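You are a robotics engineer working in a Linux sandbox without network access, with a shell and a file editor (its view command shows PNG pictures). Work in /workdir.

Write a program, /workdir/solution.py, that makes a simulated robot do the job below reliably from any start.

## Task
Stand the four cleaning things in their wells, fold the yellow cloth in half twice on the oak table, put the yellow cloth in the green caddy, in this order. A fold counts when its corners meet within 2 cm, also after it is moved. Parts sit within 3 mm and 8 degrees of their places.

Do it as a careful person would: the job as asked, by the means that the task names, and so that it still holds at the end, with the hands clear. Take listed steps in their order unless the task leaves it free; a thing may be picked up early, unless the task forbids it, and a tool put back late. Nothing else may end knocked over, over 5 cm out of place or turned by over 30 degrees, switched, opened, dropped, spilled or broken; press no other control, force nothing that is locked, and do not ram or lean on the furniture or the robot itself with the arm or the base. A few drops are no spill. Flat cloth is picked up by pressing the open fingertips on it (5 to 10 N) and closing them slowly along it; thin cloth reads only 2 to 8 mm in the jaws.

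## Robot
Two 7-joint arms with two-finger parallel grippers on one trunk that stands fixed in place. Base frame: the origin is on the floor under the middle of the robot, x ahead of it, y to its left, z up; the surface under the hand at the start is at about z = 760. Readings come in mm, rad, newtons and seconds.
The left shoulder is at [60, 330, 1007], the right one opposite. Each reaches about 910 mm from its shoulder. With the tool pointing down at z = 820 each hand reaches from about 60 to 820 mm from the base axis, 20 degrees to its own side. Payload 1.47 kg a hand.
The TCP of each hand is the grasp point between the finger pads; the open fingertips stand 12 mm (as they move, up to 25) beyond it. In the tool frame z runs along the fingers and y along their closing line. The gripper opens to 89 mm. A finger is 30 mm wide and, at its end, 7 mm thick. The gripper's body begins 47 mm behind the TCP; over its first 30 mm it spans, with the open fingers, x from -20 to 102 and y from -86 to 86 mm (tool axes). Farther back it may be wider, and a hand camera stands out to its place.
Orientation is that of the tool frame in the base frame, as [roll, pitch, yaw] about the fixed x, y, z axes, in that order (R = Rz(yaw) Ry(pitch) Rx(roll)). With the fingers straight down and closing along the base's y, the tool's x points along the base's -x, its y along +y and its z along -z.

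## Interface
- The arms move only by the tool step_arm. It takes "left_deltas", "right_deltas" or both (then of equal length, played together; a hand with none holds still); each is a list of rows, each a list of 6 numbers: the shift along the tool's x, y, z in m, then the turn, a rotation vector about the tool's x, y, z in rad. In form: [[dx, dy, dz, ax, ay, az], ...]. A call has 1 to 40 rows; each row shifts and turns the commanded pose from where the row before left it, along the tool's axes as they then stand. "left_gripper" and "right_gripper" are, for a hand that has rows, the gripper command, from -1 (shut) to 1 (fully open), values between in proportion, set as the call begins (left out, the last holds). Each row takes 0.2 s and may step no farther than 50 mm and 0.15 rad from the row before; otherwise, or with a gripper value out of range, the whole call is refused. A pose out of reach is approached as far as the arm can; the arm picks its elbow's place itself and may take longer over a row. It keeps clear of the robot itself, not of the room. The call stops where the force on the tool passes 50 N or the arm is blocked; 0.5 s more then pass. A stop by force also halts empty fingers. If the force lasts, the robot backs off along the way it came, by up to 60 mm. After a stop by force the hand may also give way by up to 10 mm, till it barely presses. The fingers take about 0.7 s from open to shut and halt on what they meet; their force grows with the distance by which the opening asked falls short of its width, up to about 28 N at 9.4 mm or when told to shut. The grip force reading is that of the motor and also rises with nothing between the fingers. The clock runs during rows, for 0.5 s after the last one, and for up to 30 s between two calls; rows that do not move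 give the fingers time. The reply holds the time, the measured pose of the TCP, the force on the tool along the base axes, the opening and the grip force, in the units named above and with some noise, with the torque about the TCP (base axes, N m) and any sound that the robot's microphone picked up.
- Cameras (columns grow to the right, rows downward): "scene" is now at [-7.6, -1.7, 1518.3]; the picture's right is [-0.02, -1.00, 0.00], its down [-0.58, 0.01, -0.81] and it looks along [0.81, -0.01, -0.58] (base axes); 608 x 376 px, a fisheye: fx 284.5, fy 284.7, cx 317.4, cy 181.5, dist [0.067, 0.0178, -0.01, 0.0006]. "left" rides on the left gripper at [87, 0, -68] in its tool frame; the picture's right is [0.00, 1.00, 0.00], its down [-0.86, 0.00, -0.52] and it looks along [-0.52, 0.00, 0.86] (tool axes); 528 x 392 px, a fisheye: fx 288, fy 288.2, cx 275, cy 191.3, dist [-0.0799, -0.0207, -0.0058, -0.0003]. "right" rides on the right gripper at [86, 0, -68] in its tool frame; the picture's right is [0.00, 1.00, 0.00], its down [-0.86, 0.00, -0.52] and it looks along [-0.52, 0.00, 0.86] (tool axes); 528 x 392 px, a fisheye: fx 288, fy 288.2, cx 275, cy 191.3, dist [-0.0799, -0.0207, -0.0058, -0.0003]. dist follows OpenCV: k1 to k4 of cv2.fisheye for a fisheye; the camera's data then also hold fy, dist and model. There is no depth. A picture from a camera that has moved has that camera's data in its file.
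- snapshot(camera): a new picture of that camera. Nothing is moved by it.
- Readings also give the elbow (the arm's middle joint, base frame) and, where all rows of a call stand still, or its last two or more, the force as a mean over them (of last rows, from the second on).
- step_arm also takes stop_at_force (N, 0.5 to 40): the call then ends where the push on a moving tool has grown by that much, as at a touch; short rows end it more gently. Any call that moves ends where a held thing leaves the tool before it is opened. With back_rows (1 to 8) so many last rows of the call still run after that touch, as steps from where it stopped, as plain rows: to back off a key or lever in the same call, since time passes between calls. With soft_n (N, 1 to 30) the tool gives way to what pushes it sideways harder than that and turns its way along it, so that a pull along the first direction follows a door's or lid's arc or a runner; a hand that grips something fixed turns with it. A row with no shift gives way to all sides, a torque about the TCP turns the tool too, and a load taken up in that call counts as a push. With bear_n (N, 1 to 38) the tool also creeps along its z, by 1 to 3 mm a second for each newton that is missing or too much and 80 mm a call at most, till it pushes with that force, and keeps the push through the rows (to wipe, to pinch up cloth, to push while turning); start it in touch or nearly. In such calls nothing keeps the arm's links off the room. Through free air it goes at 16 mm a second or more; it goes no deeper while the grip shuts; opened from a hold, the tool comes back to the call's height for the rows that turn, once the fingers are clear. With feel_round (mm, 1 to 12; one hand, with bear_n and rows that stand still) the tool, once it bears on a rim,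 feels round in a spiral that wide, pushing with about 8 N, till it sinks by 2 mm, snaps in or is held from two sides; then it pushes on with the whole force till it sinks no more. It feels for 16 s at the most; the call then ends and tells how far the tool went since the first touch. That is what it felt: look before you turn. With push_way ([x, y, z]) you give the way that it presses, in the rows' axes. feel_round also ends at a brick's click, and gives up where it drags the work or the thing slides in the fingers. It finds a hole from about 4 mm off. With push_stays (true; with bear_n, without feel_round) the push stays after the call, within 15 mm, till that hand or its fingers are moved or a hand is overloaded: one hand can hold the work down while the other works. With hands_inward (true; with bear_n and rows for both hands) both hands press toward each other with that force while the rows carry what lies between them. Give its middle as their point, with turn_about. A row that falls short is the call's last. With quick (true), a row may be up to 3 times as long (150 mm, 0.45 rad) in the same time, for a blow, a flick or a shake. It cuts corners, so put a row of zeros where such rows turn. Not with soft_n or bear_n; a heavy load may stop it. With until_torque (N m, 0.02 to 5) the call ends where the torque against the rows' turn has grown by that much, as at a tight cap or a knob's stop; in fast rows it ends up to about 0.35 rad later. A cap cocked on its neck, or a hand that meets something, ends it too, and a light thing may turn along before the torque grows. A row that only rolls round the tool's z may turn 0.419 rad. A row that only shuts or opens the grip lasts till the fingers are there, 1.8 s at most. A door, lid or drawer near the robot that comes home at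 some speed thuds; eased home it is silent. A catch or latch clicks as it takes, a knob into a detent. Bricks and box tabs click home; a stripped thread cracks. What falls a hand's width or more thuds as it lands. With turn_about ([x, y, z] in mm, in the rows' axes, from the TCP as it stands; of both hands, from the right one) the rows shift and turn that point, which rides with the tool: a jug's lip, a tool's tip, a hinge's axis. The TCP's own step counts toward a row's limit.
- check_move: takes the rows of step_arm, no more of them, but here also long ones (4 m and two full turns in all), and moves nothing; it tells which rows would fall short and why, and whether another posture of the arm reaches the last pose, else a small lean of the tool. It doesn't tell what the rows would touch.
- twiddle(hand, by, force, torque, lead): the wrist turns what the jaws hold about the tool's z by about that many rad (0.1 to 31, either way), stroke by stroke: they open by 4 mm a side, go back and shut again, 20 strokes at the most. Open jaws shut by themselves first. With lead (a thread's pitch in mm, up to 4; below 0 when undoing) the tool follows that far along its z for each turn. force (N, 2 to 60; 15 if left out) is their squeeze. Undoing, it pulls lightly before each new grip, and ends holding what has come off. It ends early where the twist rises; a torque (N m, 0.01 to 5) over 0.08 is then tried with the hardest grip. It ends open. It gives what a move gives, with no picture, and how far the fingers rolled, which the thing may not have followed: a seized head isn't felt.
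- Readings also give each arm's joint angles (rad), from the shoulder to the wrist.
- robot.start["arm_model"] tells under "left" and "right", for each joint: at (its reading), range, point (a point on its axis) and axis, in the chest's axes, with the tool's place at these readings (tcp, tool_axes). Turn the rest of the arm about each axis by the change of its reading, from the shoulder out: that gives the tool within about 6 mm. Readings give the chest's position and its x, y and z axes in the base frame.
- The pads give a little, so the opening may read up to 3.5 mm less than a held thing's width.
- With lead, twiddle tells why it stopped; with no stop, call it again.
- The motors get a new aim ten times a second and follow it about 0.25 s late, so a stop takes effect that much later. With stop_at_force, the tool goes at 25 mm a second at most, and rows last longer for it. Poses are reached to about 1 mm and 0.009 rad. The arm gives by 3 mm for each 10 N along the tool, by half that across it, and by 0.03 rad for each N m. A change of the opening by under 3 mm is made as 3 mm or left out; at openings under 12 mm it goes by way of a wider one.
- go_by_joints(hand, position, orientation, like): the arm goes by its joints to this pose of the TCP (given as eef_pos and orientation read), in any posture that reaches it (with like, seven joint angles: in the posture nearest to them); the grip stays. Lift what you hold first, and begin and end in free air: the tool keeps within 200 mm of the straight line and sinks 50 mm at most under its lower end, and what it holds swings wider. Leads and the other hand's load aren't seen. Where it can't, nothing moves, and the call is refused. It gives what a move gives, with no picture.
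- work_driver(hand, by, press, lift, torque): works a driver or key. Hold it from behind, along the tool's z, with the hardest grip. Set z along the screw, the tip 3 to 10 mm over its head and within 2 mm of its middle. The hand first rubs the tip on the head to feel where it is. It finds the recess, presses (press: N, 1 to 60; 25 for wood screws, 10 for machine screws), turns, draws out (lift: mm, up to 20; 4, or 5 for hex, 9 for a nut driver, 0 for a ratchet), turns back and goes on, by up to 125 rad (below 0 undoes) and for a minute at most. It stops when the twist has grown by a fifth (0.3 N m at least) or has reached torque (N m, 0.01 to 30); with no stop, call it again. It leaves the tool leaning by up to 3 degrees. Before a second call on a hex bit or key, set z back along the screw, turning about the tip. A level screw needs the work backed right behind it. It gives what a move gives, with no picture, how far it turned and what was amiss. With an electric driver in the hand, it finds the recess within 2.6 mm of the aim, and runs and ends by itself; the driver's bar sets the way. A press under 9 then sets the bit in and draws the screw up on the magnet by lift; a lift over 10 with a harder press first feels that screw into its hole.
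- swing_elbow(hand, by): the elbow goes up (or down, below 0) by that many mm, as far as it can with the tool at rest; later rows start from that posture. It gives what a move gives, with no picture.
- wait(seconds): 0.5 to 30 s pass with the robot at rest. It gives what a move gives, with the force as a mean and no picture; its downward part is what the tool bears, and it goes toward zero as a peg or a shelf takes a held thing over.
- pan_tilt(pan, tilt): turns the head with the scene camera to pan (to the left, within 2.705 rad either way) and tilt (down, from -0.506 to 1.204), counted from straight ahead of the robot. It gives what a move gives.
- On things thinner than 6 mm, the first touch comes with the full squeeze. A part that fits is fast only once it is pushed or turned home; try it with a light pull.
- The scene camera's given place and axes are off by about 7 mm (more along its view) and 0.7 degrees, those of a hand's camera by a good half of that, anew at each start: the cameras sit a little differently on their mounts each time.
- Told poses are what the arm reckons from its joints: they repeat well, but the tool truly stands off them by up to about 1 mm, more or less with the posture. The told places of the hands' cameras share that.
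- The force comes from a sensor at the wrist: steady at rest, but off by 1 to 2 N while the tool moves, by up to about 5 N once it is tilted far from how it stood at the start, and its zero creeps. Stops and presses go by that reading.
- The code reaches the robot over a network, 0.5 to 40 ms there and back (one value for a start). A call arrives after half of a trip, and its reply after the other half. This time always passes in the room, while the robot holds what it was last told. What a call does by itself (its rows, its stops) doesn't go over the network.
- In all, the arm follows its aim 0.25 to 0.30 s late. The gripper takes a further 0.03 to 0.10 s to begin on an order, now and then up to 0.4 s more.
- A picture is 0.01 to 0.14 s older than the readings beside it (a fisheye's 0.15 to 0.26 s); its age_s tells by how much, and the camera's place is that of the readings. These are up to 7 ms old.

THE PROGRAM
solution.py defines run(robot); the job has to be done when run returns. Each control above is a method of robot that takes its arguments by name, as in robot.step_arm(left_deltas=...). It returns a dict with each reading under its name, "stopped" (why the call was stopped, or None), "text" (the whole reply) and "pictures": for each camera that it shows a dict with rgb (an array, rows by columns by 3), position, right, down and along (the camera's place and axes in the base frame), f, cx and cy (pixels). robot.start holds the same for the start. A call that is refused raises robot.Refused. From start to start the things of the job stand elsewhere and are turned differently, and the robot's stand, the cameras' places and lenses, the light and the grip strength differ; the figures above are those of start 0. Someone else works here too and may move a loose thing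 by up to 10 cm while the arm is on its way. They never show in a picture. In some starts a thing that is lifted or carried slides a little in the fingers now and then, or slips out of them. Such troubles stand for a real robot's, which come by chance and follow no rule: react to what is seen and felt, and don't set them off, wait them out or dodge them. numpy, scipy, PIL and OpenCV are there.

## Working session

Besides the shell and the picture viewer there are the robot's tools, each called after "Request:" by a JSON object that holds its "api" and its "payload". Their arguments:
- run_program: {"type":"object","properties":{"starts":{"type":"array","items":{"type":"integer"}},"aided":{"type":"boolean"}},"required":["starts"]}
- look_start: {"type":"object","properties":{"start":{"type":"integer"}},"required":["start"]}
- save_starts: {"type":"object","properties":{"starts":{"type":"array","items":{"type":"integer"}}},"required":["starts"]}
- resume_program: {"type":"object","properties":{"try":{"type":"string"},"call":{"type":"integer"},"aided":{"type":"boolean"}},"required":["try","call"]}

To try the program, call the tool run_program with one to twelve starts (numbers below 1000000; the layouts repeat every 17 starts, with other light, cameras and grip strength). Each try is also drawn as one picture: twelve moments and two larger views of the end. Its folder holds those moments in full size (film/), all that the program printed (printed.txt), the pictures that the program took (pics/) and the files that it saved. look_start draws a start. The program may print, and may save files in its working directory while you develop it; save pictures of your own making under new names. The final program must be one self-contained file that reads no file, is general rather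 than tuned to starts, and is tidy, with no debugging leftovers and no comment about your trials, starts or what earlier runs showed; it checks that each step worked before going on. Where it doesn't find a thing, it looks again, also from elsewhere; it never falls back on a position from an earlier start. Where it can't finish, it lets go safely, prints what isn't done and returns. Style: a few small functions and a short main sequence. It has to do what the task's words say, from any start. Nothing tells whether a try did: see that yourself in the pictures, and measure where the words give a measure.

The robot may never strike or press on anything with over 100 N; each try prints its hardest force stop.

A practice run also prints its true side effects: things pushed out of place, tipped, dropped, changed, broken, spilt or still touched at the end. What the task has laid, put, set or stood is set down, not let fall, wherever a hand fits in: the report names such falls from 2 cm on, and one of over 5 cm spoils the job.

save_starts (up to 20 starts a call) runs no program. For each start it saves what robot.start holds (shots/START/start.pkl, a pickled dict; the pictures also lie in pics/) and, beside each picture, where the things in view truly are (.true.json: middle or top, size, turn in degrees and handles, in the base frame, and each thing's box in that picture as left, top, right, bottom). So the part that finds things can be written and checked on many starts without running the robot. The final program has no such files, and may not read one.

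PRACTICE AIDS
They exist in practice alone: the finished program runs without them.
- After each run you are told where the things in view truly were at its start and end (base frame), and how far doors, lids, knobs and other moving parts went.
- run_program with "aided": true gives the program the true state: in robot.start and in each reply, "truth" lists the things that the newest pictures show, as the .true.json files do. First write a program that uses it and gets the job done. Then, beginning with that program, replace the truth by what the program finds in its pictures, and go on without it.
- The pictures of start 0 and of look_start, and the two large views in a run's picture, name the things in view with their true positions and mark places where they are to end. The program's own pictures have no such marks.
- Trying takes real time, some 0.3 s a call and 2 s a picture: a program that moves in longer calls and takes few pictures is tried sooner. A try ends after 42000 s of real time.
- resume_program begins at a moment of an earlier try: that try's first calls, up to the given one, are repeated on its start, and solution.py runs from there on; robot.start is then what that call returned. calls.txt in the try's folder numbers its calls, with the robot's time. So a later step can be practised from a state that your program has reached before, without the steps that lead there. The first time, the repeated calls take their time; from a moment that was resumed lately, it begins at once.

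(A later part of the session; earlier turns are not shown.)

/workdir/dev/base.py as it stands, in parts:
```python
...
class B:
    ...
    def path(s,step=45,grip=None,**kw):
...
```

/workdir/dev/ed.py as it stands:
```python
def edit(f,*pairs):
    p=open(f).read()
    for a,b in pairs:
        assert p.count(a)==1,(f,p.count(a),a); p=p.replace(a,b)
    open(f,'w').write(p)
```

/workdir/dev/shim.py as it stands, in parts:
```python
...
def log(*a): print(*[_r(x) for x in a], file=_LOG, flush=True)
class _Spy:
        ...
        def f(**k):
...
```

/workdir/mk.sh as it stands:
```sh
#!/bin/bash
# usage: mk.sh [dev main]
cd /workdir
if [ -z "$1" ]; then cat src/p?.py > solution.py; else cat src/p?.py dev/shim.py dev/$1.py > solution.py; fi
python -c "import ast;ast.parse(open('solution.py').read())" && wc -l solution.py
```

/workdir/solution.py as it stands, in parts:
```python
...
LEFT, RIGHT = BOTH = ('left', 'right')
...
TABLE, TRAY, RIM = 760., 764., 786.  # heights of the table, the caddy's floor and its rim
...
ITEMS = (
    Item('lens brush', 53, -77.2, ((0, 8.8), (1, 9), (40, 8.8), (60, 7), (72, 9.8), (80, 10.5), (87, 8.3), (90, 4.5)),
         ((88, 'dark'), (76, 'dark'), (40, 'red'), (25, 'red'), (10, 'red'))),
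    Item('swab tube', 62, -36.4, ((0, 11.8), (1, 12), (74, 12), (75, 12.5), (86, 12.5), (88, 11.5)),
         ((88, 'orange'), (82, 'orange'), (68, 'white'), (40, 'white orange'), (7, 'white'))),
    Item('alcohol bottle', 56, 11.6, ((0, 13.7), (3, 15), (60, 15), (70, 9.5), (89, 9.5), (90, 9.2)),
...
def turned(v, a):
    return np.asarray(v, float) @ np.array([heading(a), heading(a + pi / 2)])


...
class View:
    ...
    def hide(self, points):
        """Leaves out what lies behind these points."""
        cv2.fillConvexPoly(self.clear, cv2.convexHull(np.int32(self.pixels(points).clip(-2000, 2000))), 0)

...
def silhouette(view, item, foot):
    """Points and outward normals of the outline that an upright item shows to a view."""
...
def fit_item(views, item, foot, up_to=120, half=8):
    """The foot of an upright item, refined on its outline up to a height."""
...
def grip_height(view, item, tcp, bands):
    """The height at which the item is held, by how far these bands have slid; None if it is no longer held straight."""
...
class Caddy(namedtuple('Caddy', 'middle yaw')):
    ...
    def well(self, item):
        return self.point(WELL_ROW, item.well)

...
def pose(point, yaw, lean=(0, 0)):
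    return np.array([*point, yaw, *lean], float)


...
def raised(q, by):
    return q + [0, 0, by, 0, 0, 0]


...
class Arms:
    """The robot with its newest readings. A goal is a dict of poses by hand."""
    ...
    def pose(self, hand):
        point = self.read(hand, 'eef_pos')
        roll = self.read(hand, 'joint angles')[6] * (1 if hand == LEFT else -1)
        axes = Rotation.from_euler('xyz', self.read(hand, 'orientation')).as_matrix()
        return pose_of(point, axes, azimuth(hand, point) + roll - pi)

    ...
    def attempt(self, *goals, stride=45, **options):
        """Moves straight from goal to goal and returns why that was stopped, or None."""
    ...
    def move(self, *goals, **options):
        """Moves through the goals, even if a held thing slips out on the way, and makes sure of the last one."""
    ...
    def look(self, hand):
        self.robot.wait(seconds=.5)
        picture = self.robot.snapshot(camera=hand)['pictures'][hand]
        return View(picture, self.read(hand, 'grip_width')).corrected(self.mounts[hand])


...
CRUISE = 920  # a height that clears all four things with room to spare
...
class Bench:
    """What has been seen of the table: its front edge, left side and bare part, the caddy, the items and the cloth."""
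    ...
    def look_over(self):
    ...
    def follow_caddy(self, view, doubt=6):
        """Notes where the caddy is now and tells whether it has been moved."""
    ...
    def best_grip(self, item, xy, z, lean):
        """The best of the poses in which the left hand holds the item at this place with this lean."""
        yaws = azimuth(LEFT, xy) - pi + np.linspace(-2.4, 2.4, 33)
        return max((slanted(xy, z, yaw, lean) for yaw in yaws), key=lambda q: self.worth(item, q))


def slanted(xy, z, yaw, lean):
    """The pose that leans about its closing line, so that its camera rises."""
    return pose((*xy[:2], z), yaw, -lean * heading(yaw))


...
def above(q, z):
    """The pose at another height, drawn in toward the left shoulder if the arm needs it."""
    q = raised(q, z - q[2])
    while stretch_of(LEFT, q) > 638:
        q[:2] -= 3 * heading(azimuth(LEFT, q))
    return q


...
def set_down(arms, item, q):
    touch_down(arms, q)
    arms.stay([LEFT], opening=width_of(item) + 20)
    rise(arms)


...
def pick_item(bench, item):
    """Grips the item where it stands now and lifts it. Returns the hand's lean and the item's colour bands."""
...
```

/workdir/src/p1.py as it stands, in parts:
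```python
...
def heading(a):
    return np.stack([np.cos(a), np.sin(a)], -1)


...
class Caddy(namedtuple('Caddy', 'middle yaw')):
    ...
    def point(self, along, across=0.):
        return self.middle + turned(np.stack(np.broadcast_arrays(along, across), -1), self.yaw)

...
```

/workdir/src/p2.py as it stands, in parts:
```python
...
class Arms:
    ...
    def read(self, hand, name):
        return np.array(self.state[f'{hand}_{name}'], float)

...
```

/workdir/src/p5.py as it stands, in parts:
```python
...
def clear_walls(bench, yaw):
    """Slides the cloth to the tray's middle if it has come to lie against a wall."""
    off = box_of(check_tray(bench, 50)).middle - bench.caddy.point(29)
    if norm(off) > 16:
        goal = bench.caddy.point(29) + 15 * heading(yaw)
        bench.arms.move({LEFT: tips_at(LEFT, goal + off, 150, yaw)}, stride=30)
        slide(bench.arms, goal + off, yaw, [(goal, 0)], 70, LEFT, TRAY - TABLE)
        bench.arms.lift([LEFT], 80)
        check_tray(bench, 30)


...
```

View /workdir/v/a.png

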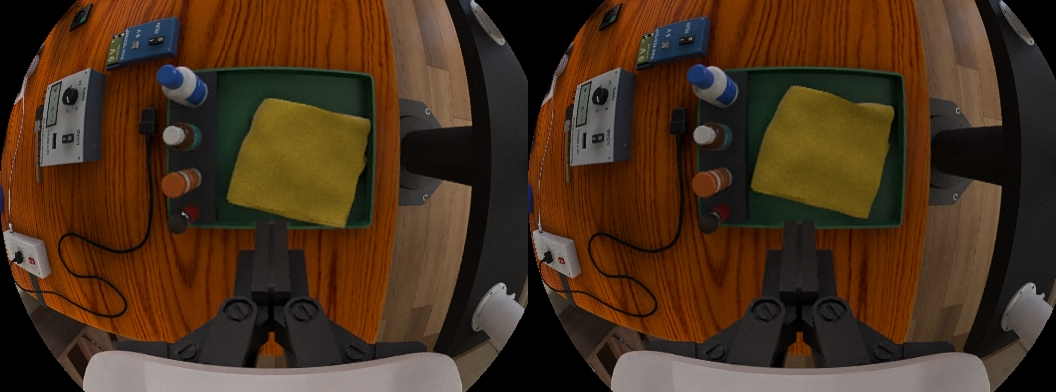

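```bash
cd /workdir; python3 - <<'E'
import sys; sys.path.insert(0,'dev')
from ed import edit
edit('src/p5.py',("goal = bench.caddy.point(29) + 15 * heading(yaw)","goal = bench.caddy.point(29) + 25 * heading(yaw)"))
E
cat dev/sheet84.py dev/sheetc.py; sed -n 110,320p src/p3.py
```

```text
import sys,glob,os
from PIL import Image, ImageDraw
for s in sys.argv[1:]:
    fs=sorted(glob.glob(f'runs/{s}/pics/*.png'))
    fs=[f for f in fs if 'scene' not in f][10:]
    w,h=211,157; cols=8
    rows=(len(fs)+cols-1)//cols
    im=Image.new('RGB',(w*cols,h*rows))
    d=ImageDraw.Draw(im)
    for i,f in enumerate(fs):
        im.paste(Image.open(f).convert('RGB').resize((w,h)),((i%cols)*w,(i//cols)*h))
        d.text(((i%cols)*w+3,(i//cols)*h+3),os.path.basename(f)[:-4],fill=(255,255,0))
    im.save(f'/tmp/sheet{s[-3:]}.png'); print(s,len(fs),im.size)
import sys,glob,os
from PIL import Image, ImageDraw
d,first=sys.argv[1],int(sys.argv[2]); w=int(sys.argv[3]) if len(sys.argv)>3 else 400; cols=int(sys.argv[4]) if len(sys.argv)>4 else 4
fs=[f for f in sorted(glob.glob(f'runs/{d}/pics/*.png')) if 'scene' not in f and int(os.path.basename(f)[:3])>=first]
if len(sys.argv)>5: fs=[f for f in fs if int(os.path.basename(f)[:3])<=int(sys.argv[5])]
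h=w*392//528; rows=(len(fs)+cols-1)//cols
im=Image.new('RGB',(w*cols,h*rows)); dr=ImageDraw.Draw(im)
for i,f in enumerate(fs):
    im.paste(Image.open(f).convert('RGB').resize((w,h)).point(lambda v:min(255,int(v*1.3))),((i%cols)*w,(i//cols)*h)); dr.text(((i%cols)*w+3,(i//cols)*h+3),os.path.basename(f)[:-4],fill=(255,255,0))
im.save('v/a.png'); print(len(fs),im.size)


def rise(arms):
    q = arms.pose(LEFT)
    arms.move({LEFT: above(q, q[2] + 60)}, {LEFT: above(q, CRUISE + 30)}, stride=25)


def close_on(arms, item, arrived):
    """Shuts the jaws if the hand has arrived, and tells whether the item is between them; if not, withdraws."""
    if arrived:
        arms.stay([LEFT], opening=0)
        if abs(arms.read(LEFT, 'grip_width') - width_of(item) + 1) < 3:
            return True
        arms.stay([LEFT], opening=width_of(item) + 20)
    rise(arms)
    return False


def set_down(arms, item, q):
    touch_down(arms, q)
    arms.stay([LEFT], opening=width_of(item) + 20)
    rise(arms)


def carry_over(arms, item, start, end):
    """Grips a lying item in one pose and sets it down in another. Tells whether it could be gripped."""
    if not close_on(arms, item, touch_down(arms, start, opening=width_of(item) + 20)):
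        return False
    rise(arms)
    if holds_item(arms):
        set_down(arms, item, end)
    return True


def over_fallen(bench, xy, yaw, lean=0):
    """The pose with the fingertips on the table or on the caddy at this place."""
    z = bench.caddy.floor(xy) + TIP * np.cos(lean) + 15 * np.sin(abs(lean))
    return slanted(xy, z, wrap(yaw, azimuth(LEFT, xy) - 2 * pi), lean)


def roomiest(options, room):
    """Of some lists of poses the one that leaves the most room, with that room."""
    return max(((min(map(room, poses)), poses) for poses in options), key=lambda option: option[0])


def raise_fallen(bench, item, xy, way):
    """Takes the next of three steps: the item is rolled clear, laid into the tray and set on its foot by a slanting hand."""
    def room(q):
        walls = abs(turned(bench.caddy.walls() - q[:2], -q[3])) - [17, width_of(item) / 2 + 19]
        return min(bench.worth(item, q), np.inf if bench.caddy.on_foam(q[:2]) else walls.max(1).min()) - 8 * norm(q[4:])

    def transfer(xy):
        ways = itertools.product((0, pi), (0, .25, -.25, .5), (-28, 0), (0, -5, 5))
        return roomiest(([over_fallen(bench, xy + turned((along, aside), way), way + flip, lean),
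                          over_fallen(bench, tray + along * heading(ready), ready + flip, lean)]
                         for flip, lean, along, aside in ways), room)

    def rolling(toward):
        tops = (raised(over_fallen(bench, xy, toward + flip), width_of(item) - 4) for flip in (pi, 0))
        return roomiest(([pose((*xy + on * heading(toward), q[2]), q[3]) for on in (-8, 30)] for q in tops),
                        lambda q: min(5, bench.worth(item, q)))

    def gain(toward):
        there = xy + 25 * heading(toward)
        return transfer(there)[0] + 2 * min(32, bench.brink(there)) + 3 * rolling(toward)[0]
    arms, tray = bench.arms, bench.caddy.point(40)
    ready = max(azimuth(LEFT, tray) - pi + np.array([-1.5, -1.1, -.7, .7, 1.1, 1.5]),
                key=lambda yaw: bench.worth(item, over_fallen(bench, tray, yaw, 1)) + yaw / 2)
    gap, poses = transfer(xy)
    if norm(xy - tray) < 25 and abs(wrap(way - ready)) < .3:
        carry_over(arms, item, over_fallen(bench, xy, way, 1), bench.best_grip(item, tray, TRAY + item.grip, 1 - pi / 2))
        arms.park(LEFT)
    elif gap < -1 or not carry_over(arms, item, *poses):
        start, end = rolling(max(np.arange(0, 2 * pi, .4), key=gain))[1]
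        touch_down(arms, start, opening=0)
        higher = arms.pose(LEFT)[2] - start[2]
        if higher < RIM - TABLE:
            arms.attempt({LEFT: raised(end, higher)}, stride=4, bear_n=6)
        rise(arms)


def look_for(bench, item, place):
    """Looks from three sides. Returns where the item is, or None, and which way it points if it lies."""
    over = np.array([max(place[0], 500), place[1]])  # keeps the arm clear of the trunk
    views = [bench.look_down(over + 75 * heading(yaw), yaw=yaw) for yaw in (ACROSS, -pi, -pi / 2)]
    for view, (other, foot) in itertools.product(views, bench.others(item).items()):
        view.hide(silhouette(view, other, foot)[0])
    return find_fallen(views, item, place, 180, bench.caddy) or (find_item(views, item, place, 180, bench.caddy), None)


def locate(bench, item):
    """Searches for an item, from where the hand is, and stands it up if it has fallen. Returns its foot."""
    places = [bench.arms.pose(LEFT)[:2], *LOOKOUTS]
    for _ in range(24):
        place = places.pop(0)
        found, way = look_for(bench, item, place)
        if found is not None and bench.brink(found) > -10 and norm(found[:2] - SHOULDER[LEFT][:2]) < 820:
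            close = [other for other, foot in bench.others(item).items()
                     if other in bench.waiting and norm(foot[:2] - found[:2]) < 110]
            if norm(found[:2] - place) > 100:
                places.insert(0, found[:2])
            elif way is None:
                return found
            elif close:  # it would be in the hand's way
                stand_item(bench, close[0])
                places.insert(0, found)
            else:
                bench.look_at_caddy(-pi)
                raise_fallen(bench, item, found, way)
                places = [bench.arms.pose(LEFT)[:2], found, *LOOKOUTS]
        if not places:
            raise Failed(f'the {item.name} is nowhere to be seen')
    raise Failed(f'the {item.name} cannot be stood up')


def pick_item(bench, item):
    """Grips the item where it stands now and lifts it. Returns the hand's lean and the item's colour bands."""
    def grips(lean):
        return [bench.best_grip(item, xy, z + item.grip, lean) for xy, z in ((foot, foot[2]), (bench.caddy.well(item), TRAY))]
    arms = bench.arms
    for _ in range(6):
        if bench.feet[item] is None:
            bench.feet[item] = locate(bench, item)
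        foot = bench.feet[item]
        lean = max((0, .15, .3, .45), key=lambda lean: sum(bench.worth(item, q) for q in grips(lean)) - 30 * lean)
        grip = grips(lean)[0]
        arms.move({LEFT: above(grip, CRUISE)}, opening=width_of(item) + 20)
        bench.feet[item] = seen = find_item([arms.look(LEFT)], item, foot, 120, bench.caddy)
        if seen is None or norm(seen - foot) > 8:
            continue
        grip[:3] += seen - foot
        arms.move({LEFT: above(grip, seen[2] + item.profile[-1][0] + 35)})
        if close_on(arms, item, not arms.attempt({LEFT: grip}, stride=5, stop_at_force=8)):
            view, tcp = arms.look(LEFT), arms.pose(LEFT)[:3]
            arms.move({LEFT: raised(grip, 40)}, {LEFT: above(grip, CRUISE + item.grip)}, stride=30)
            if holds_item(arms):
                return lean, colour_bands(view, item, tcp, [tcp[2] - seen[2]])
        bench.feet[item] = None
    raise Failed(f'the {item.name} cannot be picked up')


def insert_item(bench, item, lean, bands):
    """Lowers the held item into its well, aiming by one picture of both, and lets go. Tells whether that worked.

    An item that hangs askew or does not go in is stood in the tray, to be gripped anew.
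    """
    arms, hang = bench.arms, np.array([0, 0, item.grip])

    def carrying(xy, z):
        return {LEFT: above(slanted(xy[:2] + hang[:2], 0, yaw, lean), z + hang[2])}

    def look_past_item(doubt):
        view, tcp = arms.look(LEFT), arms.pose(LEFT)[:3]
        height = grip_height(view, item, tcp, bands)
        foot = fit_item([view], item, tcp - [*hang[:2], height or hang[2]], 25, doubt - 2)
        view.hide(silhouette(view, item, foot)[0])
        return bench.follow_caddy(view, doubt), height is None, tcp - foot

    for miss in ((0, 0), (0, 0), (1, 0), (0, -1), (-1, 1)):
        yaw = bench.best_grip(item, bench.caddy.well(item), TRAY + item.grip, lean)[3]
        arms.move(carrying(bench.caddy.point(-40), CRUISE))
        _, askew, hang = look_past_item(6)
        if not holds_item(arms):
            return False
        if askew:
            break
        arms.attempt(*(carrying(bench.caddy.well(item), z) for z in (CRUISE, RIM + 14)), stride=30)
        moved, askew, hang = look_past_item(2)
        aim = bench.caddy.well(item) + turned(miss, yaw)
        if holds_item(arms) and not (moved or askew) and norm(arms.pose(LEFT)[:2] - aim) < 30:
            deepest = max(TRAY - 10, RIM + 31 - hang[2])  # keeps the fingertips off the rim
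            arms.attempt(carrying(aim, RIM + 8), carrying(aim, deepest), stride=2.5, stop_at_force=4)
            if abs(arms.pose(LEFT)[2] - hang[2] - TRAY) < 6.5:
                arms.stay([LEFT], opening=width_of(item) + 14)
                rise(arms)
                return True
        arms.move(carrying(arms.pose(LEFT), CRUISE))
    set_down(arms, item, bench.best_grip(item, bench.caddy.point(40), TRAY + item.grip, lean))
    return False


def in_well(bench, item, enough):
    """Tells whether the item is seen in its well from any, or all, of three sides."""
    views = (bench.look_at_caddy(yaw) for yaw in (-pi, ACROSS, -pi / 2))
    return enough(likeness(view, item, grid(bench.caddy.well(item), 12, 2), TRAY).max() > .27 for view in views)


def stand_item(bench, item):
    bench.waiting.remove(item)
    for _ in range(4):
        seated = insert_item(bench, item, *pick_item(bench, item))
        if in_well(bench, item, any if seated else all):
            bench.feet[item] = at_height(bench.caddy.well(item), TRAY)
            return
        bench.feet[item] = None
    raise Failed(f'the {item.name} does not stay in its well')


def stand_items(bench):
    """Stands the items in their wells, from the well nearest to the left shoulder outward."""
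    while bench.waiting:
        stand_item(bench, min(bench.waiting, key=lambda item: norm(bench.caddy.well(item) - SHOULDER[LEFT][:2])))
    bench.arms.park(LEFT)
```

```bash
cd /workdir; for d in runs/105_start*; do python3 - $d <<'E'
import sys,glob,os
d=sys.argv[1]; F=[os.path.basename(f) for f in sorted(glob.glob(d+'/pics/*.png')) if not os.path.basename(f).startswith('000')][8:]
print(d[-3:],''.join(f[4].upper() for f in F), open(d+'/calls.txt').read().split('\n')[-2][:16])
E
done
```

```text
211 LLLLLLLLLLLLLLLLLLLLLLRRRRRLRRLRRRLRRRLLL 274 438.7 s snap
212 LLLLLLLLLLLLLLLLLLLLRRRRLRRLRRRLRRRLLL 258 416.2 s snap
213 LLLLLLLLLLLLLLLLLLLLLLLLLLLLLLLLLLLLLLLLLLLLLLLLLLLLLLLLLLRRRRRRLRRLRRRLRRRLLL 431 665.8 s snap
214 LLLLLLLLLLLLLLLLLLLLLLLLLLLLRLRRLRRRLRRRLLL 274 438.0 s snap
215 LLLLLLLLLLLLLLLLLLLLRLRRLRRRLRRRRLLL 254 422.3 s snap
216 LLLLLLLLLLLLLLLLLLLLRRRRLRRLRRRRLRRRRRRLLL 287 469.4 s snap
217 LLLLLLLLLLLLLLLLLLLLRRRRLRRLRRRLRRRLLL 256 413.8 s snap
218 LLLLLLLLLLLLLLLLLLLLRRRLRRLRRRRRRLRRRRLRRRLLL 325 521.4 s snap
219 LLLLLLLLLLLLLLLLLLLLLLLLLLRLRRLRRRLRRRRLLL 281 446.9 s snap
220 LLLLLLLLLLLLLLLLLLLLLRRRLRRLRRRLRRRLLL 254 407.4 s snap
221 LLLLLLLLLLLLLLLLLLLLLLLLRRRLRRLRRRLRRRLLL 269 431.4 s snap
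222 LLLLLLLLLLLLLLLLLLLLRRRRLRRLRRRRRRRRR 298 466.9 s step
```

```bash
cd /workdir; ls runs/105_start213/pics/*.png | xargs -n1 basename | tr '\n' ' '; python3 dev/sheetc.py 105_start213 35 211 8 300
```

```text
000_left.png 000_right.png 000_scene.png 006_left.png 008_right.png 012_left.png 014_right.png 018_left.png 020_right.png 024_left.png 026_right.png 036_left.png 042_left.png 047_left.png 051_left.png 057_left.png 061_left.png 067_left.png 071_left.png 077_left.png 080_left.png 086_left.png 090_left.png 102_left.png 106_left.png 109_left.png 113_left.png 116_left.png 122_left.png 127_left.png 130_left.png 136_left.png 139_left.png 145_left.png 148_left.png 154_left.png 157_left.png 163_left.png 166_left.png 178_left.png 181_left.png 185_left.png 188_left.png 191_left.png 197_left.png 201_left.png 204_left.png 210_left.png 213_left.png 219_left.png 222_left.png 228_left.png 232_left.png 237_left.png 241_left.png 244_left.png 250_left.png 253_left.png 260_left.png 263_left.png 268_left.png 272_left.png 276_left.png 282_left.png 285_left.png 291_left.png 295_left.png 298_left.png 305_left.png 310_right.png 313_right.png 324_right.png 327_right.png 334_right.png 344_right.png 349_left.png 360_right.png 386_right.png 397_left.png 399_right.png 418_right.png 425_right.png 435_left.png 443_right.png 446_right.png 454_right.png 464_left.png 472_left.png 479_left.png 57 (1688, 1248)
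```

View /workdir/v/a.png

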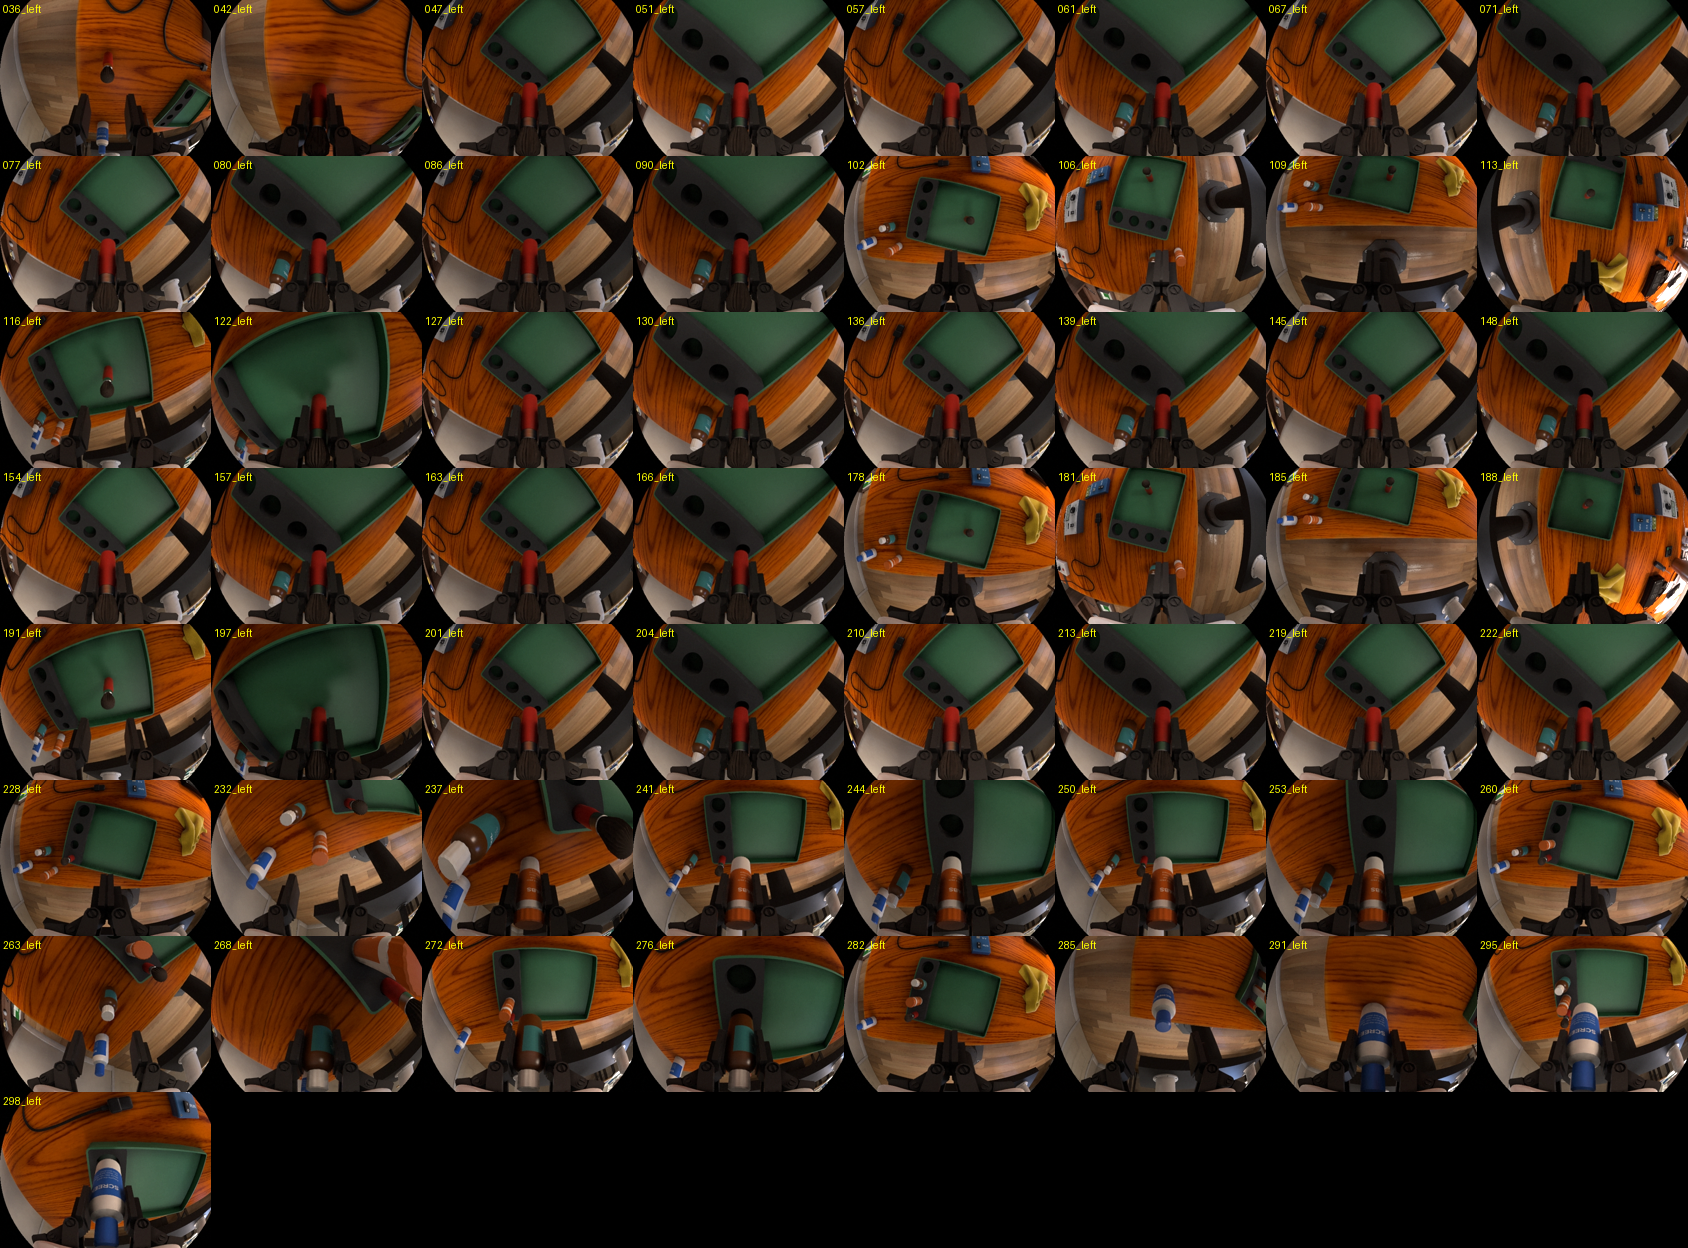

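```bash
cd /workdir; cat > dev/m10.py <<'E'
def insert_item(bench, item, lean, bands):
    arms, hang = bench.arms, np.array([0, 0, item.grip])
    def carrying(xy, z):
        return {LEFT: above(slanted(xy[:2] + hang[:2], 0, yaw, lean), z + hang[2])}
    def look_past_item(doubt):
        view, tcp = arms.look(LEFT), arms.pose(LEFT)[:3]
        height = grip_height(view, item, tcp, bands)
        foot = fit_item([view], item, tcp - [*hang[:2], height or hang[2]], 25, doubt - 2)
        view.hide(silhouette(view, item, foot)[0])
        return bench.follow_caddy(view, doubt), height is None, tcp - foot
    yaw = bench.best_grip(item, bench.caddy.well(item), TRAY + item.grip, lean)[3]
    arms.move(carrying(bench.caddy.point(-40), CRUISE))
    _, askew, hang = look_past_item(6)
    arms.attempt(*(carrying(bench.caddy.well(item), z) for z in (CRUISE, RIM + 14)), stride=30)
    moved, askew, hang = look_past_item(2)
    log('PROBE', item.name, 'lean', lean, 'yaw', yaw, 'hang', turned(hang[:2], -yaw), hang[2], 'well', bench.caddy.well(item))
    for k, miss in enumerate(sorted(itertools.product((-1.8, -.9, 0, .9, 1.8), repeat=2), key=norm)):
        aim = bench.caddy.well(item) + turned(miss, yaw)
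        arms.attempt(carrying(aim, RIM + 8)); p0 = arms.pose(LEFT); f0 = arms.read(LEFT, 'contact_force')
        st = arms.attempt(carrying(aim, RIM - 7), stride=2.5, stop_at_force=4); p = arms.pose(LEFT); f = arms.read(LEFT, 'contact_force') - f0
        log('P', list(miss), 'before', turned(p0[:2] - hang[:2] - bench.caddy.well(item), -yaw), 'at', turned(p[:2] - hang[:2] - bench.caddy.well(item), -yaw), 'z', p[2] - hang[2] - RIM, 'F', turned(f[:2], -yaw), f[2], 'IN' if not st else '')
        arms.attempt({LEFT: raised(p, RIM + 10 + hang[2] - p[2])}, stride=10)
        if k % 8 == 0:
            c = bench.caddy; h = look_past_item(2)[2]
            log('   again hang', turned(h[:2], -yaw), h[2], 'well moved', turned(bench.caddy.well(item) - c.well(item), -yaw)); bench.caddy = c
    arms.move(carrying(arms.pose(LEFT), CRUISE))
    set_down(arms, item, bench.best_grip(item, bench.caddy.point(40), TRAY + item.grip, lean))
_Spy0 = _Spy
def _body(robot):
    bench = Bench(Arms(robot)); bench.look_over(); item = ITEMS[0]
    insert_item(bench, item, *pick_item(bench, item))
E
cat src/p?.py dev/shim.py dev/m4.py dev/m10.py > solution.py
```

```text
(no output)
```

Request:
{"api": "run_program", "payload": {"starts": [213,185,214,219], "aided": true}}

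```text
start 213: the program ran to its end; ended at 188 s after 130 calls; force stops 0; side effects: none; picture: runs/109_start213/film.png
truly, at the start (base frame, mm): green caddy middle [589.0, 88.0, 773.0], turned -104.0 degrees; screen spray middle [508.0, 404.0, 818.0], turned 110.0 degrees; alcohol bottle middle [564.0, 286.0, 805.0], turned -66.0 degrees; swab tube middle [493.0, 274.0, 804.0], turned 23.0 degrees; lens brush middle [748.0, 410.0, 805.0], turned -86.0 degrees; yellow cloth middle [632.0, -227.0, 776.0], its own corners [[602.0, -156.0, 761.0], [595.0, -242.0, 761.0], [652.0, -354.0, 775.0], [689.0, -143.0, 761.0]], 26% lying open; green caddy top [582.0, 60.0, 764.0], turned -104.0 degrees; fan tester switch middle [755.0, 8.0, 788.0], turned to -9.0 degrees (shut -9.0, open 9.0); fan tester middle [790.0, 0.0, 776.0], turned -90.0 degrees
truly, at the end (base frame, mm): green caddy middle [589.0, 88.0, 773.0], turned -104.0 degrees; screen spray middle [508.0, 404.0, 818.0], turned 110.0 degrees; alcohol bottle middle [564.0, 286.0, 805.0], turned -66.0 degrees; swab tube middle [493.0, 274.0, 804.0], turned 23.0 degrees; lens brush middle [583.0, 45.0, 809.0], turned -130.0 degrees; yellow cloth middle [632.0, -227.0, 776.0], its own corners [[602.0, -156.0, 761.0], [595.0, -242.0, 761.0], [652.0, -354.0, 775.0], [689.0, -143.0, 761.0]], 26% lying open; green caddy top [582.0, 60.0, 764.0], turned -104.0 degrees; cover screw middle [615.0, -688.0, 799.0], turned -94.0 degrees; cover screw middle [655.0, -691.0, 799.0], turned -94.0 degrees; fan tester middle [790.0, 0.0, 776.0], turned -90.0 degrees; mains connector middle [765.0, 124.0, 767.0], turned 0.0 degrees; brick cover middle [630.0, -765.0, 797.0], turned -94.0 degrees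; cross screwdriver middle [505.0, -780.0, 775.0], turned -88.0 degrees; grey power brick middle [630.0, -765.0, 777.0], turned -94.0 degrees; parts dish middle [765.0, -540.0, 770.0], turned -90.0 degrees; cover screw middle [605.0, -839.0, 799.0], turned -94.0 degrees
truly, parts that move: fan tester switch turns from -9 (shut) to 9 (open) degrees: -9 at the start, -9 to -9 on the way, -9 at the end; current dial turns from 0 (shut) to 240 (open) degrees: -0 at the start, -0 to -0 on the way, -0 at the end; load switch turns from -9 (shut) to 9 (open) degrees: -9 at the start, -9 to -9 on the way, -9 at the end

start 185: the program ran to its end; ended at 191 s after 130 calls; force stops 0; side effects: none; picture: runs/109_start185/film.png
truly, at the start (base frame, mm): green caddy middle [571.0, 46.0, 773.0], turned -87.0 degrees; screen spray middle [623.0, 341.0, 818.0], turned 77.0 degrees; alcohol bottle middle [567.0, 255.0, 805.0], turned 153.0 degrees; swab tube middle [761.0, 267.0, 804.0], turned -140.0 degrees; lens brush middle [802.0, 322.0, 805.0], turned -115.0 degrees; yellow cloth middle [579.0, -235.0, 776.0], its own corners [[555.0, -160.0, 761.0], [535.0, -248.0, 761.0], [624.0, -363.0, 761.0], [650.0, -136.0, 761.0]], 29% lying open; green caddy top [573.0, 17.0, 764.0], turned -87.0 degrees; mains connector middle [765.0, 73.0, 767.0], turned 0.0 degrees; mains lead middle [929.0, 292.0, 778.0]
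truly, at the end (base frame, mm): green caddy middle [570.0, 46.0, 773.0], turned -87.0 degrees; screen spray middle [623.0, 341.0, 818.0], turned 77.0 degrees; alcohol bottle middle [567.0, 255.0, 805.0], turned 153.0 degrees; swab tube middle [761.0, 267.0, 804.0], turned -140.0 degrees; lens brush middle [573.0, 6.0, 809.0], turned 160.0 degrees; yellow cloth middle [579.0, -235.0, 776.0], its own corners [[555.0, -160.0, 761.0], [535.0, -248.0, 761.0], [624.0, -363.0, 761.0], [650.0, -136.0, 761.0]], 29% lying open; green caddy top [571.0, 17.0, 764.0], turned -87.0 degrees; mains connector middle [765.0, 73.0, 767.0], turned 0.0 degrees; fan tester middle [790.0, -50.0, 776.0], turned -90.0 degrees; cover screw middle [615.0, -738.0, 799.0], turned -94.0 degrees; cover screw middle [655.0, -741.0, 799.0], turned -94.0 degrees; parts dish middle [765.0, -590.0, 770.0], turned -90.0 degrees; brick cover middle [630.0, -815.0, 797.0], turned -94.0 degrees; cross screwdriver middle [505.0, -830.0, 775.0], turned -88.0 degrees; grey power brick middle [630.0, -815.0, 777.0], turned -94.0 degrees; cover screw middle [605.0, -890.0, 799.0], turned -94.0 degrees
truly, parts that move: fan tester switch turns from -9 (shut) to 9 (open) degrees: -9 at the start, -9 to -9 on the way, -9 at the end; current dial turns from 0 (shut) to 240 (open) degrees: -0 at the start, -0 to -0 on the way, -0 at the end; load switch turns from -9 (shut) to 9 (open) degrees: -9 at the start, -9 to -9 on the way, -9 at the end; power block switch turns from -9 (shut) to 9 (open) degrees: -9 at the start, -9 to -9 on the way, -9 at the end

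start 214: the program ran to its end; ended at 176 s after 130 calls; force stops 0; side effects: none; picture: runs/109_start214/film.png
truly, at the start (base frame, mm): green caddy middle [552.0, 147.0, 773.0], turned -91.0 degrees; screen spray middle [729.0, 434.0, 818.0], turned 142.0 degrees; alcohol bottle middle [712.0, 151.0, 805.0], turned 37.0 degrees; swab tube middle [567.0, 341.0, 804.0], turned -79.0 degrees; lens brush middle [691.0, 222.0, 805.0], turned -98.0 degrees; yellow cloth middle [577.0, -186.0, 776.0], its own corners [[580.0, -130.0, 769.0], [535.0, -189.0, 761.0], [580.0, -310.0, 761.0], [661.0, -107.0, 761.0]], 27% lying open; green caddy top [551.0, 118.0, 764.0], turned -91.0 degrees
truly, at the end (base frame, mm): green caddy middle [550.0, 148.0, 773.0], turned -91.0 degrees; screen spray middle [729.0, 434.0, 818.0], turned 142.0 degrees; alcohol bottle middle [712.0, 151.0, 805.0], turned 37.0 degrees; swab tube middle [567.0, 341.0, 804.0], turned -79.0 degrees; lens brush middle [549.0, 106.0, 809.0], turned -85.0 degrees; yellow cloth middle [577.0, -186.0, 776.0], its own corners [[580.0, -130.0, 769.0], [535.0, -189.0, 761.0], [580.0, -310.0, 761.0], [661.0, -107.0, 761.0]], 27% lying open; green caddy top [550.0, 119.0, 764.0], turned -91.0 degrees; cover screw middle [615.0, -688.0, 799.0], turned -94.0 degrees; cover screw middle [655.0, -691.0, 799.0], turned -94.0 degrees; brick cover middle [630.0, -765.0, 797.0], turned -94.0 degrees; cross screwdriver middle [505.0, -780.0, 775.0], turned -88.0 degrees; fan tester middle [790.0, 0.0, 776.0], turned -90.0 degrees; grey power brick middle [630.0, -765.0, 777.0], turned -94.0 degrees; parts dish middle [765.0, -540.0, 770.0], turned -90.0 degrees; cover screw middle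 [605.0, -840.0, 799.0], turned -94.0 degrees; fan tester battery middle [832.0, 0.0, 771.0], turned -90.0 degrees
truly, parts that move: fan tester switch turns from -9 (shut) to 9 (open) degrees: -9 at the start, -9 to -9 on the way, -9 at the end; current dial turns from 0 (shut) to 240 (open) degrees: -0 at the start, -0 to -0 on the way, -0 at the end; load switch turns from -9 (shut) to 9 (open) degrees: -9 at the start, -9 to -9 on the way, -9 at the end

start 219: the program ran to its end; ended at 174 s after 129 calls; force stops 0; side effects: none; picture: runs/109_start219/film.png
truly, at the start (base frame, mm): green caddy middle [571.0, 46.0, 773.0], turned -87.0 degrees; screen spray middle [623.0, 341.0, 818.0], turned 77.0 degrees; alcohol bottle middle [567.0, 255.0, 805.0], turned 153.0 degrees; swab tube middle [761.0, 267.0, 804.0], turned -140.0 degrees; lens brush middle [802.0, 322.0, 805.0], turned -115.0 degrees; yellow cloth middle [579.0, -235.0, 776.0], its own corners [[555.0, -160.0, 761.0], [535.0, -248.0, 761.0], [624.0, -363.0, 761.0], [650.0, -136.0, 761.0]], 29% lying open; green caddy top [573.0, 17.0, 764.0], turned -87.0 degrees
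truly, at the end (base frame, mm): green caddy middle [570.0, 46.0, 773.0], turned -87.0 degrees; screen spray middle [623.0, 341.0, 818.0], turned 77.0 degrees; alcohol bottle middle [567.0, 255.0, 805.0], turned 153.0 degrees; swab tube middle [761.0, 267.0, 804.0], turned -140.0 degrees; lens brush middle [574.0, 3.0, 809.0], turned 161.0 degrees; yellow cloth middle [579.0, -235.0, 776.0], its own corners [[555.0, -160.0, 761.0], [535.0, -248.0, 761.0], [624.0, -363.0, 761.0], [650.0, -136.0, 761.0]], 29% lying open; green caddy top [572.0, 17.0, 764.0], turned -87.0 degrees; mains connector middle [765.0, 73.0, 767.0], turned 0.0 degrees; cover screw middle [615.0, -738.0, 799.0], turned -94.0 degrees; fan tester middle [790.0, -50.0, 776.0], turned -90.0 degrees; cover screw middle [655.0, -741.0, 799.0], turned -94.0 degrees; parts dish middle [765.0, -590.0, 770.0], turned -90.0 degrees; brick cover middle [630.0, -815.0, 797.0], turned -94.0 degrees; cross screwdriver middle [505.0, -830.0, 775.0], turned -88.0 degrees; grey power brick middle [630.0, -815.0, 777.0], turned -94.0 degrees; cover screw middle [605.0, -890.0, 799.0], turned -94.0 degrees
truly, parts that move: load switch turns from -9 (shut) to 9 (open) degrees: -9 at the start, -9 to -9 on the way, -9 at the end; fan tester switch turns from -9 (shut) to 9 (open) degrees: -9 at the start, -9 to -9 on the way, -9 at the end; current dial turns from 0 (shut) to 240 (open) degrees: -0 at the start, -0 to -0 on the way, -0 at the end; power block switch turns from -9 (shut) to 9 (open) degrees: -9 at the start, -9 to -9 on the way, -9 at the end
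```

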